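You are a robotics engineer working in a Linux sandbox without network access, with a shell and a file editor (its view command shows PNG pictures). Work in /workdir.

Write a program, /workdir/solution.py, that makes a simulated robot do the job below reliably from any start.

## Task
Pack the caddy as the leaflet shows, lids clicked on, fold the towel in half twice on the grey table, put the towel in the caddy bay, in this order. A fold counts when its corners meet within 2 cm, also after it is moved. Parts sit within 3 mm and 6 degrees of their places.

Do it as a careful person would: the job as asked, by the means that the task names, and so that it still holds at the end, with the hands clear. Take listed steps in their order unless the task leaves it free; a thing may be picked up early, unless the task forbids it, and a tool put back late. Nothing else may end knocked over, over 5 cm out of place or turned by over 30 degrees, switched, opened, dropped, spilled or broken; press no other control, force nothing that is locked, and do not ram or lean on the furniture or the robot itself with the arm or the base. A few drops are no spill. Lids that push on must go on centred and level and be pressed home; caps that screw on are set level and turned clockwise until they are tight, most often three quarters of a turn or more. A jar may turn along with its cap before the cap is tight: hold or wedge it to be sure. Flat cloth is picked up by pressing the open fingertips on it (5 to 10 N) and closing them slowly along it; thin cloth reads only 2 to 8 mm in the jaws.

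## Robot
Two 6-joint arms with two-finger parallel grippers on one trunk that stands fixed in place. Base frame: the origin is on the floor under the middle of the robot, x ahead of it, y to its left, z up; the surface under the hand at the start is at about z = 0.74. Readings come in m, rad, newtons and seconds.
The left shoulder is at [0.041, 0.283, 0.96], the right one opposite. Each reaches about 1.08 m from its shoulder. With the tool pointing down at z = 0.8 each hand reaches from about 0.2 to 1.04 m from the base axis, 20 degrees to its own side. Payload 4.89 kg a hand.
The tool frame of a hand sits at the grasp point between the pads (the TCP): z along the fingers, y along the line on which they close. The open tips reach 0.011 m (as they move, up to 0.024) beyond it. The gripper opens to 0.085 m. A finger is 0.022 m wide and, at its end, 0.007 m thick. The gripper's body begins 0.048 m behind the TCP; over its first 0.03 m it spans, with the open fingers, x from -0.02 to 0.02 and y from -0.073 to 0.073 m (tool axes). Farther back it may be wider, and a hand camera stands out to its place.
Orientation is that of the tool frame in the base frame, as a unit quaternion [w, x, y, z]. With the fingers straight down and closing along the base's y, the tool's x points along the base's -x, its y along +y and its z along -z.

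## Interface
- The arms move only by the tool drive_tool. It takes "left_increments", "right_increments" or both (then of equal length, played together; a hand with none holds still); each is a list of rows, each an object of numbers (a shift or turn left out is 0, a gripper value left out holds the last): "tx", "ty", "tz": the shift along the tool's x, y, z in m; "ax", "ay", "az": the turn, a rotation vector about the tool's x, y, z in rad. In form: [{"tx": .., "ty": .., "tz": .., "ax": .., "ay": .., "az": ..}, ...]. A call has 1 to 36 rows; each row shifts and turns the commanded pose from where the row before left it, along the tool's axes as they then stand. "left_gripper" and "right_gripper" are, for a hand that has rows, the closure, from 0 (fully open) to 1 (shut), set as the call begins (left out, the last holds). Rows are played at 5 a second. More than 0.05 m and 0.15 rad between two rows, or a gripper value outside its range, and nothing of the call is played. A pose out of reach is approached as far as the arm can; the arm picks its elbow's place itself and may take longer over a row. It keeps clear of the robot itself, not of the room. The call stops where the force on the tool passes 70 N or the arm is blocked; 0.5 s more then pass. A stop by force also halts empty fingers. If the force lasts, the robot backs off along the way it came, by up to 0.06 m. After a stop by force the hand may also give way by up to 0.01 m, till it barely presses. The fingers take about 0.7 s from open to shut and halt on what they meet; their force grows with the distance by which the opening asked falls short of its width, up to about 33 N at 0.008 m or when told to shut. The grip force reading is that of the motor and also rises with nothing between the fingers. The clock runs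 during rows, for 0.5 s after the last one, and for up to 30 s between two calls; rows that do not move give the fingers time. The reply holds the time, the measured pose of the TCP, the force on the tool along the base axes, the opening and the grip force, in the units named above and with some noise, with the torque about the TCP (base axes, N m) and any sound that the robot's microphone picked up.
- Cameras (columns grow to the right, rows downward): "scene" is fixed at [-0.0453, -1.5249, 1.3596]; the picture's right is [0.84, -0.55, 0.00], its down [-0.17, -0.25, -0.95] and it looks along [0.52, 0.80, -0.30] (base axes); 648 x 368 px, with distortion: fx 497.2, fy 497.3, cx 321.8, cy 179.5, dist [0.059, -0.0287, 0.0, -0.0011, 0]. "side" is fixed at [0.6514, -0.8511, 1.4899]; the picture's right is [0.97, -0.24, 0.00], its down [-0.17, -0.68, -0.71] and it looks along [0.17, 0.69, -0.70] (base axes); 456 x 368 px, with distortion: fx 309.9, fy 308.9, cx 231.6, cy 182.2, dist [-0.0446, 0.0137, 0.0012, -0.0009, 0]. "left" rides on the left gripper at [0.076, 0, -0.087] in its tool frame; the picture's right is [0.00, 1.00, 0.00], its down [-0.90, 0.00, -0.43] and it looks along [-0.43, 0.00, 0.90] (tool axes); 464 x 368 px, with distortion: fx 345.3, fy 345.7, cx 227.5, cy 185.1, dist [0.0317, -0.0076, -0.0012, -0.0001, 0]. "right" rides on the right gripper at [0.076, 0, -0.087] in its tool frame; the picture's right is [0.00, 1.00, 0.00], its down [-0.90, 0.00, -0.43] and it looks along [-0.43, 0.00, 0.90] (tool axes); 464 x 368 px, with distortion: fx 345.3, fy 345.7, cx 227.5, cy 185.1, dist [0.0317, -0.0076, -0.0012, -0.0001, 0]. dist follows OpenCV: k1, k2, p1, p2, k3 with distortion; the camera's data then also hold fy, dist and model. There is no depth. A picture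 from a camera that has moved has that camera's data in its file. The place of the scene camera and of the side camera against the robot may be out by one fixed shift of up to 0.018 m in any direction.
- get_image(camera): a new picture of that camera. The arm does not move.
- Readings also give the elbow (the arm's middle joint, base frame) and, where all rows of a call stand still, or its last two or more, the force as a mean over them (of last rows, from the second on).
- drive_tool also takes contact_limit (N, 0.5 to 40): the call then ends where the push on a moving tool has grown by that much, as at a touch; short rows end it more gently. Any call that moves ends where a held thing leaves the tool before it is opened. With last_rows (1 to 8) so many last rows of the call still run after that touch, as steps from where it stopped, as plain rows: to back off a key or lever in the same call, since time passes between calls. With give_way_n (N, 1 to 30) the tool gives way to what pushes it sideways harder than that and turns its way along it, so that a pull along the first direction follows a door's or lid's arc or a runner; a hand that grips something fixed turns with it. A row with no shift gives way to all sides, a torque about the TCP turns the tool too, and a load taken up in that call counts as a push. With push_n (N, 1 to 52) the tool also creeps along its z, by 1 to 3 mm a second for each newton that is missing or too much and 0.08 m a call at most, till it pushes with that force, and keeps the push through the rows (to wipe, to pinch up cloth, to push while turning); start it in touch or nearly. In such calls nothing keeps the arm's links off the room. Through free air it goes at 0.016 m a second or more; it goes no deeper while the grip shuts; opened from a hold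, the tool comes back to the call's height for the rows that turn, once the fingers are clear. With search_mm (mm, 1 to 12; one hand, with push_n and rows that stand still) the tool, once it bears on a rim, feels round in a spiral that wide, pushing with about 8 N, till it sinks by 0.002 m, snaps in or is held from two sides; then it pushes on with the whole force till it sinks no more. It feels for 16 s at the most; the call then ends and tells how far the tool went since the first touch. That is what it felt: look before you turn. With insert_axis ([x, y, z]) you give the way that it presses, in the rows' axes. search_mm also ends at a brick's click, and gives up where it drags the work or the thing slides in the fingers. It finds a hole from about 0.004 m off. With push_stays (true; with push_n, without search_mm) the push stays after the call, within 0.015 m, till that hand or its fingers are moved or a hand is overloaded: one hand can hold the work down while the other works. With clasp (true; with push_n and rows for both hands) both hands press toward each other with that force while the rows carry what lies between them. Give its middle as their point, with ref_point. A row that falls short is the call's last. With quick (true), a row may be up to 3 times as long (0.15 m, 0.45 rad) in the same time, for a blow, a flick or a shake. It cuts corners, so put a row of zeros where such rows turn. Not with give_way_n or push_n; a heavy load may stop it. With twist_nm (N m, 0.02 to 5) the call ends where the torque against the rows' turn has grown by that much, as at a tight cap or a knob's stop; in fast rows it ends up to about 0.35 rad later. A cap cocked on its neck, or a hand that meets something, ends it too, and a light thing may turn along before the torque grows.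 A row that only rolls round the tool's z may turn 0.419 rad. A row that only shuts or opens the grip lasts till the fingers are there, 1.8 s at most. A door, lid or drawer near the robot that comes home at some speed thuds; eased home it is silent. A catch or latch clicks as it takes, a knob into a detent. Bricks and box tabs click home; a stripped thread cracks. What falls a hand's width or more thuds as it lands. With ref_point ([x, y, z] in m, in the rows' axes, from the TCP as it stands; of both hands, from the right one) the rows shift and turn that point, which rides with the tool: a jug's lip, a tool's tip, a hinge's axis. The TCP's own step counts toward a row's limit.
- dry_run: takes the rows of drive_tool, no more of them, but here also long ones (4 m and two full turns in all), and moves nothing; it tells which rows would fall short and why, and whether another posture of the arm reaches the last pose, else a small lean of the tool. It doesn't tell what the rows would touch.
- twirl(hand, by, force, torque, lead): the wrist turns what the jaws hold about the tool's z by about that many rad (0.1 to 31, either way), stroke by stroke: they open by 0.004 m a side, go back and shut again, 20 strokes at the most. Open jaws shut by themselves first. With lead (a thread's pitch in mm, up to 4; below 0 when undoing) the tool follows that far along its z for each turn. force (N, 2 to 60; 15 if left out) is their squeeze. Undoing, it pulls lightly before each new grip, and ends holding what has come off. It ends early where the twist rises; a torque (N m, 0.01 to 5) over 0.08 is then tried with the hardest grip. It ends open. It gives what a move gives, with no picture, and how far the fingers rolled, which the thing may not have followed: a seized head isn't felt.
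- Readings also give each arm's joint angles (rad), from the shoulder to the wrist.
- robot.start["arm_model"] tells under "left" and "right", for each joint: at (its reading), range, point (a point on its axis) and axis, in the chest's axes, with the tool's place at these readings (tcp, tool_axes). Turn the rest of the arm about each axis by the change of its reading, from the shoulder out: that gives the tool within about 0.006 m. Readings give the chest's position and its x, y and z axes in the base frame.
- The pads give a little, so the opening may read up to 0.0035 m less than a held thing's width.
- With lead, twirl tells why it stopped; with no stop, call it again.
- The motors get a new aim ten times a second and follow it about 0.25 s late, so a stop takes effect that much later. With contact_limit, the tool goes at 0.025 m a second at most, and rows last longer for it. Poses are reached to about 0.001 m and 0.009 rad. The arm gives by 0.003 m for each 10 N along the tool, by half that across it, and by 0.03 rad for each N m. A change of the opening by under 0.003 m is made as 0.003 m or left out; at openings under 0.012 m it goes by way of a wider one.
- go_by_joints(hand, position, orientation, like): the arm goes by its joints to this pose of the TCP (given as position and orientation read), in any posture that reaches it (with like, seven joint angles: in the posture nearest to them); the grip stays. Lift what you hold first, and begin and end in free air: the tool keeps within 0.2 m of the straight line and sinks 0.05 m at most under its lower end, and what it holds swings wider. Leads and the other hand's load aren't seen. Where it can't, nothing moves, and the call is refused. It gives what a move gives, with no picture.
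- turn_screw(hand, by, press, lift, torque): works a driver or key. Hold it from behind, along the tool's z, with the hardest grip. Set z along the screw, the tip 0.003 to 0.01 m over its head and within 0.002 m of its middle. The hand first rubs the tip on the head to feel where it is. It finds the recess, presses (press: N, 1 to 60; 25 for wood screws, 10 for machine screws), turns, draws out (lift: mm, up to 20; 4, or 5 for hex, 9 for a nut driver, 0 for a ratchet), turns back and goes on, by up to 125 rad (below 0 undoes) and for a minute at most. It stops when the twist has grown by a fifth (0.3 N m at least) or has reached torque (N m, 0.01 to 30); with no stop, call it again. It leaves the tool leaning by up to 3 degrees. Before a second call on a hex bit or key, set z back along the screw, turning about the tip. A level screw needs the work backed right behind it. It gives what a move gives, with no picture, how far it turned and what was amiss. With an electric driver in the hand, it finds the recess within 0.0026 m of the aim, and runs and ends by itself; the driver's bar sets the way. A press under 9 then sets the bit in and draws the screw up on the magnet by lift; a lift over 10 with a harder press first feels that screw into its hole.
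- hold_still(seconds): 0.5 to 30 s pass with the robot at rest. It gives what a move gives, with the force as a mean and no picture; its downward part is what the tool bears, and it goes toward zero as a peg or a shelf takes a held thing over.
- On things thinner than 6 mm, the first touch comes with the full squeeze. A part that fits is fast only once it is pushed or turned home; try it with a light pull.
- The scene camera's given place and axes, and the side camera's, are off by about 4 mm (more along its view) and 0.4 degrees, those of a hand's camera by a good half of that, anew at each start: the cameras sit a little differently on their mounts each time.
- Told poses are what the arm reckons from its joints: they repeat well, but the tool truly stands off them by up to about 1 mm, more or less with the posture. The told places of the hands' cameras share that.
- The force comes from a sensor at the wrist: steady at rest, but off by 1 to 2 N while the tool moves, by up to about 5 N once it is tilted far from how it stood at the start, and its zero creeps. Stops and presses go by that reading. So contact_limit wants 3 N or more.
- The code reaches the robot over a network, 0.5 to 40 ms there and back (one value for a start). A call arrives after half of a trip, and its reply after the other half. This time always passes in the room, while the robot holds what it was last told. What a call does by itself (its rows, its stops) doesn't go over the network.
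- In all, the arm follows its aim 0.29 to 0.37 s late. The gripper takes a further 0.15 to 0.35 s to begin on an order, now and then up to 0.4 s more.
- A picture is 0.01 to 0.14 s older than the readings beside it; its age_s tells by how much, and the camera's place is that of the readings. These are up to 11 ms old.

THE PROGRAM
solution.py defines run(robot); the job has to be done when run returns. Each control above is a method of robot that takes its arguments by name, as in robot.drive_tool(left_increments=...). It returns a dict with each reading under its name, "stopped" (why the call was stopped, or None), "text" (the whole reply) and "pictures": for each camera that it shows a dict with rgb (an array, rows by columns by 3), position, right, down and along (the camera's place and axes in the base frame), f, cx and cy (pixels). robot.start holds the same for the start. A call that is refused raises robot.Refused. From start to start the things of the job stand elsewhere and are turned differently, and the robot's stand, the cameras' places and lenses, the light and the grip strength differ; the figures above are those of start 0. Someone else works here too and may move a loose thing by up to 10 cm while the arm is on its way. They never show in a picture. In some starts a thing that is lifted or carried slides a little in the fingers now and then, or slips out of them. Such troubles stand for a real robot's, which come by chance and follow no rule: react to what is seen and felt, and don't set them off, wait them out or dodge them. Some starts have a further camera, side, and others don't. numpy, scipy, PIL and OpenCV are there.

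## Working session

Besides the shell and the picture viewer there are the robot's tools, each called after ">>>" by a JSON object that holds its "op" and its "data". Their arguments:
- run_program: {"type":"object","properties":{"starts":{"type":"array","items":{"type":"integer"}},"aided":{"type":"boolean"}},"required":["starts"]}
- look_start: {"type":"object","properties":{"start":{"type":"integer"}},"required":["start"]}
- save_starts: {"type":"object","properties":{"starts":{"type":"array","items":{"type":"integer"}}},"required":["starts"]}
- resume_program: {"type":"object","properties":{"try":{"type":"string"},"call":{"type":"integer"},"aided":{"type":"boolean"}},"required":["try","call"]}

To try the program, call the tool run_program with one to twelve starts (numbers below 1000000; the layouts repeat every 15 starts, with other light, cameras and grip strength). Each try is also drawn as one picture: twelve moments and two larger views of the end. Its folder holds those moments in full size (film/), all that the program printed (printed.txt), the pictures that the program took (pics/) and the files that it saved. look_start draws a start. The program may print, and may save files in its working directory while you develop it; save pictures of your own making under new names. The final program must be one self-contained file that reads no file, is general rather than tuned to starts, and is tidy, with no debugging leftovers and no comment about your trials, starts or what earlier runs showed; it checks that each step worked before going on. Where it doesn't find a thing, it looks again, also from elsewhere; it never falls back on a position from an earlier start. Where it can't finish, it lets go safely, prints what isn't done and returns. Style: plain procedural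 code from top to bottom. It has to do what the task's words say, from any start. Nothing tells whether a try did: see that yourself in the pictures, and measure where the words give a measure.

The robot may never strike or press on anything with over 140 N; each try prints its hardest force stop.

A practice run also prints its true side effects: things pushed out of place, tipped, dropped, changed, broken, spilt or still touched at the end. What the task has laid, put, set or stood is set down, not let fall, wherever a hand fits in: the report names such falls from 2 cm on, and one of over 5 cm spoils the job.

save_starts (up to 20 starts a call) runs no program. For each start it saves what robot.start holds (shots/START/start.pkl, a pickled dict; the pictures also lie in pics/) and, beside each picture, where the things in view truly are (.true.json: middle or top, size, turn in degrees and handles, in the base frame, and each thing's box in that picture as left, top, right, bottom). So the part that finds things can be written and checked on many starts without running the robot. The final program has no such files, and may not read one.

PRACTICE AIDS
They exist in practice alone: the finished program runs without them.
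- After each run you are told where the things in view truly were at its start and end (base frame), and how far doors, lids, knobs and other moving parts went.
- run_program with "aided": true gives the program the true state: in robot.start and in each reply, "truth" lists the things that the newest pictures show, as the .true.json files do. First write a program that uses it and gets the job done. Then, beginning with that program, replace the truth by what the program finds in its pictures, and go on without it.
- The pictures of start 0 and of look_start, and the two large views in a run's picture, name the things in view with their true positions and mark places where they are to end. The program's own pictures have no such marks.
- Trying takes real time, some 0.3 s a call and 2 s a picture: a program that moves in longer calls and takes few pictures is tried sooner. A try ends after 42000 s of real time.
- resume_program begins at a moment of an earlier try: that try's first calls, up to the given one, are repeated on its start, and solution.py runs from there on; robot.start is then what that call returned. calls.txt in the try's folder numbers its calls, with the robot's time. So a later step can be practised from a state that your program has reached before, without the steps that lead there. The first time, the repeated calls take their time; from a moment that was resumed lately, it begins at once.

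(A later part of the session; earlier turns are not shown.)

```bash
cd /workdir; ls; wc -l src/*.py; cat build.sh
```

```text
__pycache__
build.sh
final.py
geo.py
mont.py
pics
pk.py
runs
shots
solution.py
src
start0
t_plan.py
t_vis.py
v
  139 src/a_head.py
   91 src/b_motion.py
  381 src/c_vision.py
  463 src/d_pack.py
   50 src/dev.py
   19 src/x1.py
   23 src/x2.py
   62 src/x_base.py
   10 src/z_run.py
 1238 total
#!/bin/bash
cd /workdir
cat src/a_head.py src/b_motion.py src/c_vision.py src/d_pack.py $(ls src/e_towel.py 2>/dev/null) src/z_run.py > final.py
cat final.py src/dev.py $@ > solution.py
python3 -m py_compile solution.py
```

```bash
cd /workdir; cat src/a_head.py src/b_motion.py
```

```text
"""Pack the training caddy, fold the towel in half twice and lay it in the caddy's bay.

Lengths are in metres and angles in radians.
A place is (x, y, heading) on the table.
A pose of a hand is (x, y, z, lean x, lean y, yaw): the tool points down, is turned by the yaw
and is then swung by the lean, a level vector that points where the fingertips swing to.
"""
import cv2
import numpy as np
from scipy.optimize import least_squares
from scipy.spatial.transform import Rotation

TABLE = 0.74
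HANDS = ("left", "right")
DEGREE = np.pi / 180

# The arms and grippers.
PAN_AXIS = {"left": np.array([0.06, 0.42, 0.96]), "right": np.array([0.06, -0.42, 0.96])}
INWARD = {"left": -0.134, "right": 0.134}
ARM, WRIST, TOOL = 0.817, 0.1, 0.242
FULL_OPENING = 0.085
POINTING_DOWN = np.diag([-1.0, 1.0, -1.0])

# The caddy, from the middle of its bay: x toward the bottle row, y to the left.
CADDY_FLOOR = TABLE + 0.004
ROW_X, ROW_TOP, PITCH = 0.1295, TABLE + 0.06, 0.068
POCKET = (-0.026, -0.164)
BAY_TOP = TABLE + 0.04

# The parts.
DIVIDER_HEIGHT, DIVIDER_GRIP = 0.076, 0.024
BOTTLE_HEIGHT, NECK = 0.14, 0.041
LID_WIDTH, LID_HEIGHT, SPOUT, SPOUT_TOP = 0.047, 0.017, 0.016, 0.034
WATCH_LENGTH, WATCH_WIDTH, WATCH_HEIGHT = 0.06, 0.048, 0.02
COLOURS = ("red", "yellow", "green", "orange")

# Hue (degrees), its tolerance, and the least and most saturation.
PAINT = {"red": (358, 8, 0.58, 1.0), "orange": (16, 9, 0.62, 1.0), "yellow": (45, 13, 0.6, 1.0),
         "green": (128, 30, 0.4, 1.0), "blue": (210, 22, 0.27, 1.0), "pink": (343, 20, 0.2, 0.8),
         "brown": (31, 12, 0.35, 0.8)}

state = {}


class Trouble(Exception):
    """A step did not go as meant."""


# ---------------------------------------------------------------- geometry

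def heading(angle):
    return np.array([np.cos(angle), np.sin(angle)])


def bearing(vector):
    return np.arctan2(vector[1], vector[0])


def wrapped(angle, period=2 * np.pi):
    return (angle + period / 2) % period - period / 2


def length(vector):
    return np.linalg.norm(vector, axis=-1)


def unit(vector):
    return vector / np.maximum(length(vector), 1e-12)[..., None]


def placed(place, points):
    """Points of a thing's own frame in the base frame; heights stay as they are."""
    points = np.array(points, float)
    c, s = heading(place[2])
    points[..., :2] = points[..., :2] @ np.array([[c, s], [-s, c]]) + place[:2]
    return points


def pose_at(point, yaw=0.0, tilt=0.0):
    """The pose with the TCP at a point and the fingertips swung away from the hand's camera."""
    return np.array([*point, *(tilt * heading(yaw)), yaw], float)


def swing(lean):
    return Rotation.from_rotvec([lean[1], -lean[0], 0.0]).as_matrix()


def tool_axes(pose):
    return swing(pose[3:5]) @ Rotation.from_rotvec([0.0, 0.0, pose[5]]).as_matrix() @ POINTING_DOWN


def shifted(pose, shift):
    return pose + np.array([*shift, 0.0, 0.0, 0.0])


def raised(pose, by):
    return shifted(pose, (0.0, 0.0, by))


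def at_height(pose, z):
    return raised(pose, z - pose[2])


def backed(pose, by):
    return shifted(pose, -by * tool_axes(pose)[:, 2])


def tip_reach(opening):
    """How far the fingertips stand beyond the TCP."""
    return np.sqrt(0.057 ** 2 - (opening / 2 - 0.005) ** 2) - 0.0325


def tips_at(point, yaw, tilt, opening):
    """The pose that has the middle between the fingertips at a point."""
    return backed(pose_at(point, yaw, tilt), tip_reach(opening))


def spare_reach(hand, pose):
    """How much of the arm's length is left over at a pose; below zero it can't be reached."""
    axes = tool_axes(pose)
    wrist = pose[:3] - TOOL * axes[:, 2] - PAN_AXIS[hand]
    pan = bearing(wrist) - np.arcsin(INWARD[hand] / length(wrist[:2]))
    across = np.array([*heading(pan + np.pi / 2), 0.0])
    outward = unit(np.cross(axes[:, 2], across))
    if -axes[:, 0] @ outward < np.cos(165 * DEGREE):
        return -1.0
    return ARM - length(wrist - WRIST * outward - INWARD[hand] * across)


def within_reach(hand, pose, spare=0.012):
    """The pose, drawn toward the shoulder as far as the arm needs it."""
    inward = -unit(pose[:2] - PAN_AXIS[hand][:2])
    for _ in range(150):
        if spare_reach(hand, pose) >= spare:
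            break
        pose = shifted(pose, (*(0.003 * inward), 0.0))
    return pose


# ---------------------------------------------------------------- moving

def reading(hand, name):
    return np.array(state["reply"][f"{hand}_{name}"], float)


def pose_of(hand):
    w, x, y, z = reading(hand, "orientation")
    axes = Rotation.from_quat([x, y, z, w]).as_matrix()
    lean = unit(axes[:2, 2]) * np.arctan2(length(axes[:2, 2]), -axes[2, 2])
    return np.array([*reading(hand, "position"), *lean, bearing(-(swing(lean).T @ axes)[:, 0])])


def tips_of(hand):
    return backed(pose_of(hand), -tip_reach(reading(hand, "opening")))[:3]


def row_between(first, second):
    axes = tool_axes(first)
    turn = Rotation.from_matrix(axes.T @ tool_axes(second)).as_rotvec()
    values = [*(axes.T @ (second[:3] - first[:3])), *turn]
    return {name: float(value) for name, value in zip(("tx", "ty", "tz", "ax", "ay", "az"), values)}


def drive(rows, openings, **options):
    """Play rows for one hand or both; True if they all ran."""
    for hand, opening in openings.items():
        options[hand + "_gripper"] = float(np.clip(1 - opening / FULL_OPENING, 0.0, 1.0))
    for first in range(0, len(next(iter(rows.values()))), 36):
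        part = {hand + "_increments": rows[hand][first:first + 36] for hand in rows}
        state["reply"] = state["robot"].drive_tool(**part, **options)
        state["heard"] += [line for line in state["reply"]["text"].splitlines() if "click" in line]
        if state["reply"]["stopped"]:
            return False
    return True


def follow(paths, step=0.045, rest=0, openings=None, **options):
    """Take each hand through its poses, in step with the other; True if nothing stopped them."""
    now = {hand: pose_of(hand) for hand in paths}
    rows = {hand: [] for hand in paths}
    for goals in zip(*paths.values()):
        changes = {hand: goal - now[hand] for hand, goal in zip(paths, goals)}
        count = 1
        for change in changes.values():
            turn = np.hypot(length(change[3:5]), change[5])
            count = max(count, int(np.ceil(max(length(change[:3]) / step, turn / 0.135))))
        for hand, change in changes.items():
            poses = [now[hand] + change * k / count for k in range(count + 1)]
            rows[hand] += [row_between(a, b) for a, b in zip(poses, poses[1:])]
            now[hand] = poses[-1]
    rows = {hand: rows[hand] + [{"tx": 0.0}] * rest for hand in rows}
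    return drive(rows, openings or {}, **options)


def move_hands(paths, **options):
    """Go through free air and make sure that the hands got there."""
    if not follow(paths, **options):
        raise Trouble("a move was stopped: " + str(state["reply"]["stopped"]))
    for hand, path in paths.items():
        if length(pose_of(hand)[:3] - path[-1][:3]) > 0.02:
            raise Trouble(f"the {hand} hand fell short of its goal")


def move(hand, *poses, opening=None, **options):
    move_hands({hand: poses}, openings={} if opening is None else {hand: opening}, **options)


def settle(hand, pose):
    """Take out what is left between the hand and a pose close by."""
    for _ in range(3):
        if length(pose_of(hand)[:2] - pose[:2]) < 0.00025:
            break
        move(hand, pose, rest=1)


def feel(hand, pose, limit=5.0, step=0.004):
    """Go slowly toward a pose; True if the hand met something on the way."""
    return not follow({hand: [pose]}, step=step, contact_limit=limit)


def wait(hands, count, opening=None, **options):
    openings = {} if opening is None else {hand: opening for hand in hands}
    return drive({hand: [{"tx": 0.0}] * count for hand in hands}, openings, **options)


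def set_jaws(hand, opening):
    wait([hand], 1, opening)
    return float(reading(hand, "opening"))
```

```bash
cd /workdir; cat src/c_vision.py
```

```text
# ---------------------------------------------------------------- seeing

def make_view(picture, hand, pose, opening):
    """A picture without distortion or colour cast, with its camera and what the fingers hide."""
    lens = np.array([[picture["f"], 0, picture["cx"]], [0, picture.get("fy", picture["f"]), picture["cy"]],
                     [0, 0, 1.0]])
    size = picture["rgb"].shape[1::-1]
    maps = cv2.initUndistortRectifyMap(lens, np.array(picture.get("dist", np.zeros(5)), float), None, lens,
                                       size, cv2.CV_32FC1)
    rgb = cv2.remap(picture["rgb"].astype(np.float32), *maps, cv2.INTER_CUBIC, borderMode=cv2.BORDER_REPLICATE)
    view = {"hand": hand, "lens": lens, "size": size, "position": np.array(picture["position"], float),
            "axes": np.array([picture["right"], picture["down"], picture["along"]], float)}
    view["clear"] = np.zeros(size[::-1], np.uint8)
    view["clear"][3:-3, 3:-3] = 1
    for side in (-1, 1):
        finger = [(x * half, side * (opening / 2 + y), tip_reach(opening) + z) for x in (-1, 1)
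                  for half, y, z in ((0.013, -0.002, 0.001), (0.013, 0.009, 0.001), (0.014, 0.021, -0.025),
                                     (0.018, 0.062 - opening / 3, -0.06), (0.013, -0.003, -0.06))]
        corners = project(view, pose[:3] + np.array(finger) @ tool_axes(pose).T)
        cv2.fillConvexPoly(view["clear"], cv2.convexHull(corners.astype(np.int32)), 0)
    if hand not in state["white"]:
        pixels = cv2.blur(rgb, (5, 5))[view["clear"] > 0]
        top = pixels.max(1)
        grey = np.median(pixels[(pixels.min(1) > 0.78 * top) & (top > 50) & (top < 235)], axis=0)
        state["white"][hand] = (grey / grey.mean()).astype(np.float32)
    view["rgb"] = np.maximum(rgb, 0) / state["white"][hand]
    view["grey"] = view["rgb"].mean(2)
    view["hsv"] = cv2.cvtColor(cv2.GaussianBlur(view["rgb"], (0, 0), 0.8), cv2.COLOR_RGB2HSV)
    return view


def look(hand):
    picture = state["robot"].get_image(camera=hand)["pictures"][hand]
    return make_view(picture, hand, pose_of(hand), float(reading(hand, "opening")))


def camera(view):
    """Position and axes of the view's camera, put right by what is known of its mount."""
    mount = state["mount"][view["hand"]]
    return view["position"] + mount[:3] @ view["axes"], Rotation.from_rotvec(mount[3:]).as_matrix() @ view["axes"]


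def project(view, points):
    position, axes = camera(view)
    seen = (np.asarray(points, float) - position) @ (view["lens"] @ axes).T
    return seen[..., :2] / np.maximum(seen[..., 2:], 0.01)


def on_level(view, pixels, z):
    """Where the lines of sight through pixels meet the level plane at height z."""
    position, axes = camera(view)
    pixels = np.asarray(pixels, float)
    sight = np.concatenate([pixels, np.ones_like(pixels[..., :1])], -1) @ np.linalg.inv(view["lens"] @ axes).T
    return (position + sight * (z - position[2]) / np.minimum(sight[..., 2:], -1e-6))[..., :2]


def sample(image, pixels):
    pixels = np.asarray(pixels, np.float32)
    flat = pixels.reshape(-1, pixels.shape[-2], 2)
    values = cv2.remap(image.astype(np.float32), flat[..., 0], flat[..., 1], cv2.INTER_LINEAR)
    return values.reshape(pixels.shape[:-1] + image.shape[2:])


def plan_grid(middle, half_x, half_y, cell):
    """Table points as a picture: x grows with the row and y with the column."""
    xs, ys = (np.arange(-half, half, cell) for half in (half_x, half_y))
    return np.stack(np.meshgrid(xs + middle[0], ys + middle[1], indexing="ij"), -1)


def plan_view(view, image, grid, z):
    return sample(image, project(view, np.dstack([grid, np.full(grid.shape[:2], z)])))


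def painted(view, colour):
    hue, tolerance, least, most = PAINT[colour]
    h, s, v = cv2.split(view["hsv"])
    return ((np.abs(wrapped(h - hue, 360)) < tolerance) & (s > least) & (s <= most) & (v > 14)
            & (view["clear"] > 0)).astype(np.uint8)


def tint(view, colour):
    """How much of a colour each pixel has, in a measure that mixes evenly across a blurred edge."""
    pure = cv2.cvtColor(np.array([[[PAINT[colour][0], 1, 1]]], np.float32), cv2.COLOR_HSV2RGB)[0, 0]
    return view["rgb"] @ unit(pure - pure.mean())


def blobs(mask, least):
    """The pixels (column, row) of each patch of a mask, the largest first."""
    count, labels, stats, _ = cv2.connectedComponentsWithStats(mask.astype(np.uint8))
    order = sorted(range(1, count), key=lambda k: -stats[k, cv2.CC_STAT_AREA])
    return [np.argwhere(labels == k)[:, ::-1] for k in order if stats[k, cv2.CC_STAT_AREA] >= least]


def disc_mean(image, radius):
    reach = int(np.ceil(radius))
    disc = (np.hypot(*np.mgrid[-reach:reach + 1, -reach:reach + 1]) <= radius).astype(np.float32)
    return cv2.filter2D(image.astype(np.float32), -1, disc / disc.sum(), borderType=cv2.BORDER_CONSTANT)


# A shape is a list of convex parts; each part is given by the closed loops that span it.

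def loop(corners, spacing):
    corners = np.array(corners, float)
    return np.concatenate([np.linspace(a, b, max(1, int(length(b - a) / spacing)), endpoint=False)
                           for a, b in zip(corners, np.roll(corners, -1, 0))])


def box_part(x0, x1, y0, y1, heights, spacing):
    return [loop([(x0, y0, z), (x1, y0, z), (x1, y1, z), (x0, y1, z)], spacing) for z in heights]


def round_shape(profile):
    angles = np.arange(60) * np.pi / 30
    rings = [np.c_[radius * heading(angles).T, np.full(60, z)] for radius, z in profile]
    return [[a, b] for a, b in zip(rings, rings[1:])]


def caddy_shape():
    return [box_part(-0.097, 0.1, -0.1375, 0.1375, (TABLE, BAY_TOP), 0.005),
            box_part(0.094, 0.165, -0.1375, 0.1375, (TABLE, ROW_TOP), 0.005),
            box_part(-0.063, 0.013, -0.1935, -0.135, (TABLE, TABLE + 0.012), 0.005)]


def bottle_shape(foot):
    profile = [(0.028, z) for z in np.arange(0.003, 0.065, 0.01)]
    profile += [(0.027, 0.072), (0.025, 0.087), (0.027, 0.102), (0.028, 0.112), (NECK / 2, 0.124),
                (NECK / 2, 0.132), (NECK / 2, BOTTLE_HEIGHT)]
    return round_shape([(radius, foot + z) for radius, z in profile])


def lid_shape(foot):
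    return round_shape([(LID_WIDTH / 2, foot), (LID_WIDTH / 2, foot + LID_HEIGHT - 0.001)])


def display_shape(foot):
    return [box_part(0.0, 0.017, -0.0175, 0.0175, [foot + WATCH_HEIGHT], 0.001)]


def divider_shape(foot):
    """The bright upper edge of a divider: its top and the two bevels."""
    edge = [(-0.0315, 0.058), (-0.0155, DIVIDER_HEIGHT), (0.0155, DIVIDER_HEIGHT), (0.0315, 0.058)]
    return [[loop([(x0, -0.0015, foot + z0), (x1, -0.0015, foot + z1), (x1, 0.0015, foot + z1),
                   (x0, 0.0015, foot + z0)], 0.0007)] for (x0, z0), (x1, z1) in zip(edge, edge[1:])]


def outline(view, shape, place):
    """The points of a shape on its outline in a view, and the outward direction there."""
    fine = 3
    filled = np.zeros((view["size"][1] * fine, view["size"][0] * fine), np.uint8)
    points, ahead = [], []
    for part in shape:
        corners = (project(view, placed(place, np.concatenate(part))) + 0.5) * fine - 0.5
        cv2.fillConvexPoly(filled, cv2.convexHull(np.round(corners * 16).astype(np.int32)), 1, shift=4)
        for ring in part:
            points.append((ring + np.roll(ring, -1, 0)) / 2)
            ahead.append(np.roll(ring, -1, 0))
    points, ahead = np.concatenate(points), np.concatenate(ahead)
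    pixels = project(view, placed(place, points))
    normals = unit(project(view, placed(place, ahead)) - pixels)[:, ::-1] * [1, -1]
    outer, inner = (sample(filled, (pixels + way * 0.7 * normals + 0.5) * fine - 0.5) > 0.5 for way in (1, -1))
    normals[outer] *= -1
    keep = (outer != inner) & (sample(view["clear"], pixels) > 0.99)
    return points[keep], pixels[keep], normals[keep]


def find_edges(view, colour, pixels, normals, search):
    """How far out along each normal the thing ends, in pixels; not a number where that isn't seen.

    The thing is known by its colour or, with none given, by being lighter than what is around it.
    """
    steps = np.arange(-search - 2, search + 2.01, 0.5)
    lines = pixels[:, None] + steps[:, None] * normals[:, None]
    profile = sample(cv2.GaussianBlur(tint(view, colour) if colour else view["grey"], (0, 0), 0.7), lines)
    fall = (profile[:, :-2] - profile[:, 2:]) * (sample(view["clear"], lines)[:, 1:-1] > 0.99)
    if colour:
        mask = painted(view, colour)
        inside, outside = (sample(mask, lines[:, 1:-1] + way * 2.5 * normals[:, None]) for way in (-1, 1))
        allowed = (inside > 0.5) & (outside < 0.5)
    else:
        allowed = np.ones(fall.shape, bool)
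    allowed[:, :2] = allowed[:, -2:] = False
    rows = np.arange(len(pixels))
    best = np.clip(np.argmax(fall * allowed, 1), 1, fall.shape[1] - 2)
    before, peak, after = (fall[rows, best + k] for k in (-1, 0, 1))
    offsets = steps[best + 1] + 0.25 * (after - before) / np.maximum(2 * peak - before - after, 1e-6)
    good = allowed[rows, best] & (peak >= np.maximum(before, after)) & (peak > (1.5 if colour else 5.0))
    return np.where(good, offsets, np.nan)


def fit(views, shape, colour, place, searches=(12, 5, 2.5), free="xyh"):
    """Fit a shape's outline to the edges in views.

    What may change: x, y, the heading (h), the height (z) and the mount of the views' camera (m).
    Gives the place, the change of height and the share of the outline that lies on an edge.
    """
    hand = views[0]["hand"]
    values = np.array([*place, 0.0, *state["mount"][hand]])
    chosen = np.array([name in free for name in "xyhzmmmmmm"])
    expected = np.array([0.05, 0.05, 0.3, 0.02, 0.003, 0.003, 0.003, 0.006, 0.006, 0.006])
    centre = np.array([*place, 0.0, *np.zeros(6)])
    share = 0.0

    def misses(trial, marks):
        values[chosen] = trial
        state["mount"][hand] = values[4:].copy()
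        return np.concatenate([((project(view, placed(values, points + [0, 0, values[3]])) - edges) * normals).sum(1)
                               for view, points, edges, normals in marks] + [((values - centre) / expected)[chosen]])

    for search in searches:
        marks, total = [], 0
        lifted = [[ring + [0, 0, values[3]] for ring in part] for part in shape]
        for view in views:
            points, pixels, normals = outline(view, lifted, values)
            if len(points) < 10:
                continue
            offsets = find_edges(view, colour, pixels, normals, search)
            seen = ~np.isnan(offsets)
            total += len(points)
            marks.append((view, points[seen] - [0, 0, values[3]], (pixels + offsets[:, None] * normals)[seen],
                          normals[seen]))
        if sum(len(mark[1]) for mark in marks) < 12:
            return values[:3], values[3], 0.0
        best = least_squares(misses, values[chosen], args=(marks,), loss="cauchy", f_scale=search / 4,
                             x_scale=expected[chosen], max_nfev=25).x
        share = np.sum(np.abs(misses(best, marks)[:-chosen.sum()]) < 1.5) / total
    return values[:3], values[3], share


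# ---------------------------------------------------------------- finding the things

def table_grid(cell):
    return plan_grid((0.87, -0.12), 0.3, 0.78, cell)


def find_caddy(view):
    grid = table_grid(0.003)
    blue = plan_view(view, painted(view, "blue"), grid, TABLE + 0.03) > 0.5
    blue = cv2.morphologyEx(blue.astype(np.uint8), cv2.MORPH_CLOSE, np.ones((5, 5), np.uint8))
    for patch in blobs(cv2.morphologyEx(blue, cv2.MORPH_OPEN, np.ones((33, 33), np.uint8)), 4000):
        middle, _, angle = cv2.minAreaRect(grid[patch[:, 1], patch[:, 0]].astype(np.float32))
        angle = wrapped(angle * DEGREE, np.pi / 2)
        place, _, share = fit([view], caddy_shape(), "blue", (*(middle - 0.038 * heading(angle)), angle),
                              (20, 12, 5, 2.5))
        if share > 0.55:
            return place
    return None


def find_round(views, kind, colour, foot=TABLE):
    """The place of the bottle or the lid of a colour, outside the caddy's bottle row."""
    cell = 0.003
    grid = table_grid(cell)
    inside, seen, around = np.zeros((3, *grid.shape[:2]))
    for view in views:
        mask = painted(view, colour)
        for z in ((0.015, 0.045, 0.075, 0.11, 0.135) if kind == "bottle" else (0.01,)):
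            paint, clear = (plan_view(view, image, grid, foot + z) for image in (mask, view["clear"]))
            inside += disc_mean(paint, 0.022 / cell)
            seen += disc_mean(clear, 0.022 / cell)
            if kind == "lid":
                around += (25 * disc_mean(paint, 0.04 / cell) - 16 * disc_mean(paint, 0.032 / cell)) / 9
    score = (inside - 2 * around) / (seen + (1.0 if kind == "bottle" else 0.2))
    score[length(grid - placed(state["caddy"], (0.04, 0.0))) < 0.15] = 0
    shape = bottle_shape(foot) if kind == "bottle" else lid_shape(foot)
    for _ in range(3):
        point = grid[np.unravel_index(np.argmax(score), score.shape)]
        if score.max() < 0.4:
            break
        score[length(grid - point) < 0.03] = 0
        for view in views:
            place, _, share = fit([view], shape, colour, (*point, 0.0), (8, 4, 2.5), "xy")
            if share > 0.55 and length(place[:2] - point) < 0.015:
                return place
    return None


def find_watch(view, foot=TABLE):
    """The stopwatch's place, heading toward its buttons: a light display in a black case."""
    grid = table_grid(0.0015)
    grey, clear = (plan_view(view, image, grid, foot + WATCH_HEIGHT) for image in (view["grey"], view["clear"]))
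    red = plan_view(view, tint(view, "red"), grid, foot + WATCH_HEIGHT / 2)
    dark = cv2.morphologyEx(grey, cv2.MORPH_OPEN, cv2.getStructuringElement(cv2.MORPH_ELLIPSE, (15, 15)))
    found = []
    for patch in blobs((grey > 1.7 * dark + 12) & (clear > 0.99), 130):
        points = grid[patch[:, 1], patch[:, 0]]
        middle, sides, angle = cv2.minAreaRect(points.astype(np.float32))
        if not (0.028 < max(sides) < 0.042 and 0.011 < min(sides) < 0.024):
            continue
        angle = angle * DEGREE + (np.pi / 2 if sides[0] > sides[1] else 0.0)
        redness = [np.max(red[length(grid - middle - 0.023 * heading(way) - side * heading(way + np.pi / 2)) < 0.006])
                   for way in (angle, angle + np.pi) for side in (-0.0105, 0.0105)]
        ends = np.reshape(redness, (2, 2)).mean(1)
        angle += np.pi * np.argmax(ends)
        place, _, share = fit([view], display_shape(foot), None, (*(middle - 0.0085 * heading(angle)), wrapped(angle)),
                              (4, 2.5))
        if share > 0.7 and ends.max() > ends.min() + 4:
            found.append((ends.max() - ends.min(), place))
    return max(found, key=lambda item: item[0])[1] if found else None


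def find_rack(view):
    """The place of the wooden rack behind the caddy, heading along its grooves."""
    grid = table_grid(0.002)
    wood = plan_view(view, painted(view, "brown"), grid, TABLE + 0.015) > 0.5
    wood = cv2.morphologyEx(wood.astype(np.uint8), cv2.MORPH_CLOSE, np.ones((9, 9), np.uint8))
    for patch in blobs(cv2.morphologyEx(wood, cv2.MORPH_OPEN, np.ones((9, 9), np.uint8)), 400):
        middle, sides, angle = cv2.minAreaRect(grid[patch[:, 1], patch[:, 0]].astype(np.float32))
        if 0.06 < max(sides) < 0.13 and 0.025 < min(sides) < 0.07:
            return np.array([*middle, wrapped(angle * DEGREE + (np.pi / 2 if sides[0] > sides[1] else 0.0), np.pi)])
    return None


def find_dividers(view, rack):
    """The places of the dividers in a view along the rack: thin light edges of a known course."""
    xs = np.linspace(-0.03, 0.03, 21)
    course = np.c_[xs, 0 * xs, CADDY_FLOOR + DIVIDER_HEIGHT - np.maximum(np.abs(xs) - 0.0155, 0) * 1.125]
    grid = plan_grid((0.0, 0.0), 0.025, 0.06, 0.001)
    grey = cv2.GaussianBlur(view["grey"], (0, 0), 1.0)
    angles = rack[2] + np.arange(-12, 13, 3) * DEGREE
    scores = []
    for angle in angles:
        points = np.pad(placed(rack, grid), ((0, 0), (0, 0), (0, 1)))[:, :, None] + placed((0, 0, angle), course)
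        across = np.array([*(0.0035 * heading(angle + np.pi / 2)), 0.0])
        edge, *flanks = (sample(grey, project(view, points + side * across)) for side in (0, -1, 1))
        scores.append(np.tanh(5 * (edge / (np.maximum(*flanks) + 1) - 1)).mean(-1))
    scores, found = np.array(scores), []
    for _ in range(3):
        k, row, column = np.unravel_index(np.argmax(scores), scores.shape)
        if scores[k, row, column] < 0.25:
            break
        scores[:, np.abs(grid[..., 1] - grid[row, column, 1]) < 0.025] = 0
        place, _, share = fit([view], divider_shape(CADDY_FLOOR), None, (*placed(rack, grid[row, column]), angles[k]),
                              (3, 2, 1.5))
        if share > 0.5:
            found.append(place)
    return sorted(found, key=lambda place: place[1])


def find_slot(view, y):
    """How far to the left of where they are thought to be the near and the far ribs of a slot stand."""
    shifts = np.arange(-0.004, 0.004, 0.0001)
    found = []
    for x in (ROW_X - 0.029, ROW_X + 0.030):
        def brightness(sides):
            points = [[(x + along, y + shift + side + across, ROW_TOP - 0.0035) for side in sides
                       for along in (-0.001, 0.0, 0.001) for across in (-0.0005, 0.0, 0.0005)] for shift in shifts]
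            return sample(view["grey"], project(view, placed(state["caddy"], points))).mean(1)
        contrast = np.minimum(brightness([-0.0035]) - brightness([-0.0065]), brightness([0.0035]) - brightness([0.0065]))
        found.append((shifts[np.argmax(contrast)], contrast.max()))
    return found


def find_towel(view, cell=0.002):
    """A plan of the table around the towel, and the mask of the towel in it."""
    grid = plan_grid((0.9, 0.15), 0.4, 0.55, cell)
    mask = painted(view, "pink") & (view["hsv"][..., 1] < 0.62) | painted(view, "pink") & ~painted(view, "red")
    plan = plan_view(view, mask, grid, TABLE + 0.003) > 0.5
    patches = blobs(cv2.morphologyEx(plan.astype(np.uint8), cv2.MORPH_OPEN, np.ones((3, 3), np.uint8)), 0.008 / cell ** 2)
    return grid[patches[0][:, 1], patches[0][:, 0]] if patches else None


def read_leaflet(view):
    """The colours of the four round bottle tops in the leaflet's plan, from the robot's left."""
    blue = painted(view, "blue") | (view["grey"] < 0.45 * np.percentile(view["grey"], 90))
    spots = []
    for colour in COLOURS:
        hue, tolerance = PAINT[colour][:2]
        h, s, _ = cv2.split(view["hsv"])
        for patch in blobs((np.abs(wrapped(h - hue, 360)) < tolerance + 2) & (s > 0.45) & (view["clear"] > 0), 50):
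            middle, radius = cv2.minEnclosingCircle(patch.astype(np.float32))
            ring = np.array(middle) + (1.2 * radius + 1) * heading(np.arange(24) * np.pi / 12).T
            if len(patch) > 0.55 * np.pi * radius ** 2 and sample(blue, ring).mean() > 0.5:
                spots.append((colour, np.array(middle), radius))
    for _, middle, radius in spots:
        row = [(on_level(view, pixel, TABLE)[1], colour) for colour, pixel, _ in spots
               if length(pixel - middle) < 9.5 * radius and abs(pixel[1] - middle[1]) < 1.5 * radius]
        if sorted(colour for _, colour in row) == sorted(COLOURS):
            return [colour for _, colour in sorted(row, reverse=True)]
    return None
```

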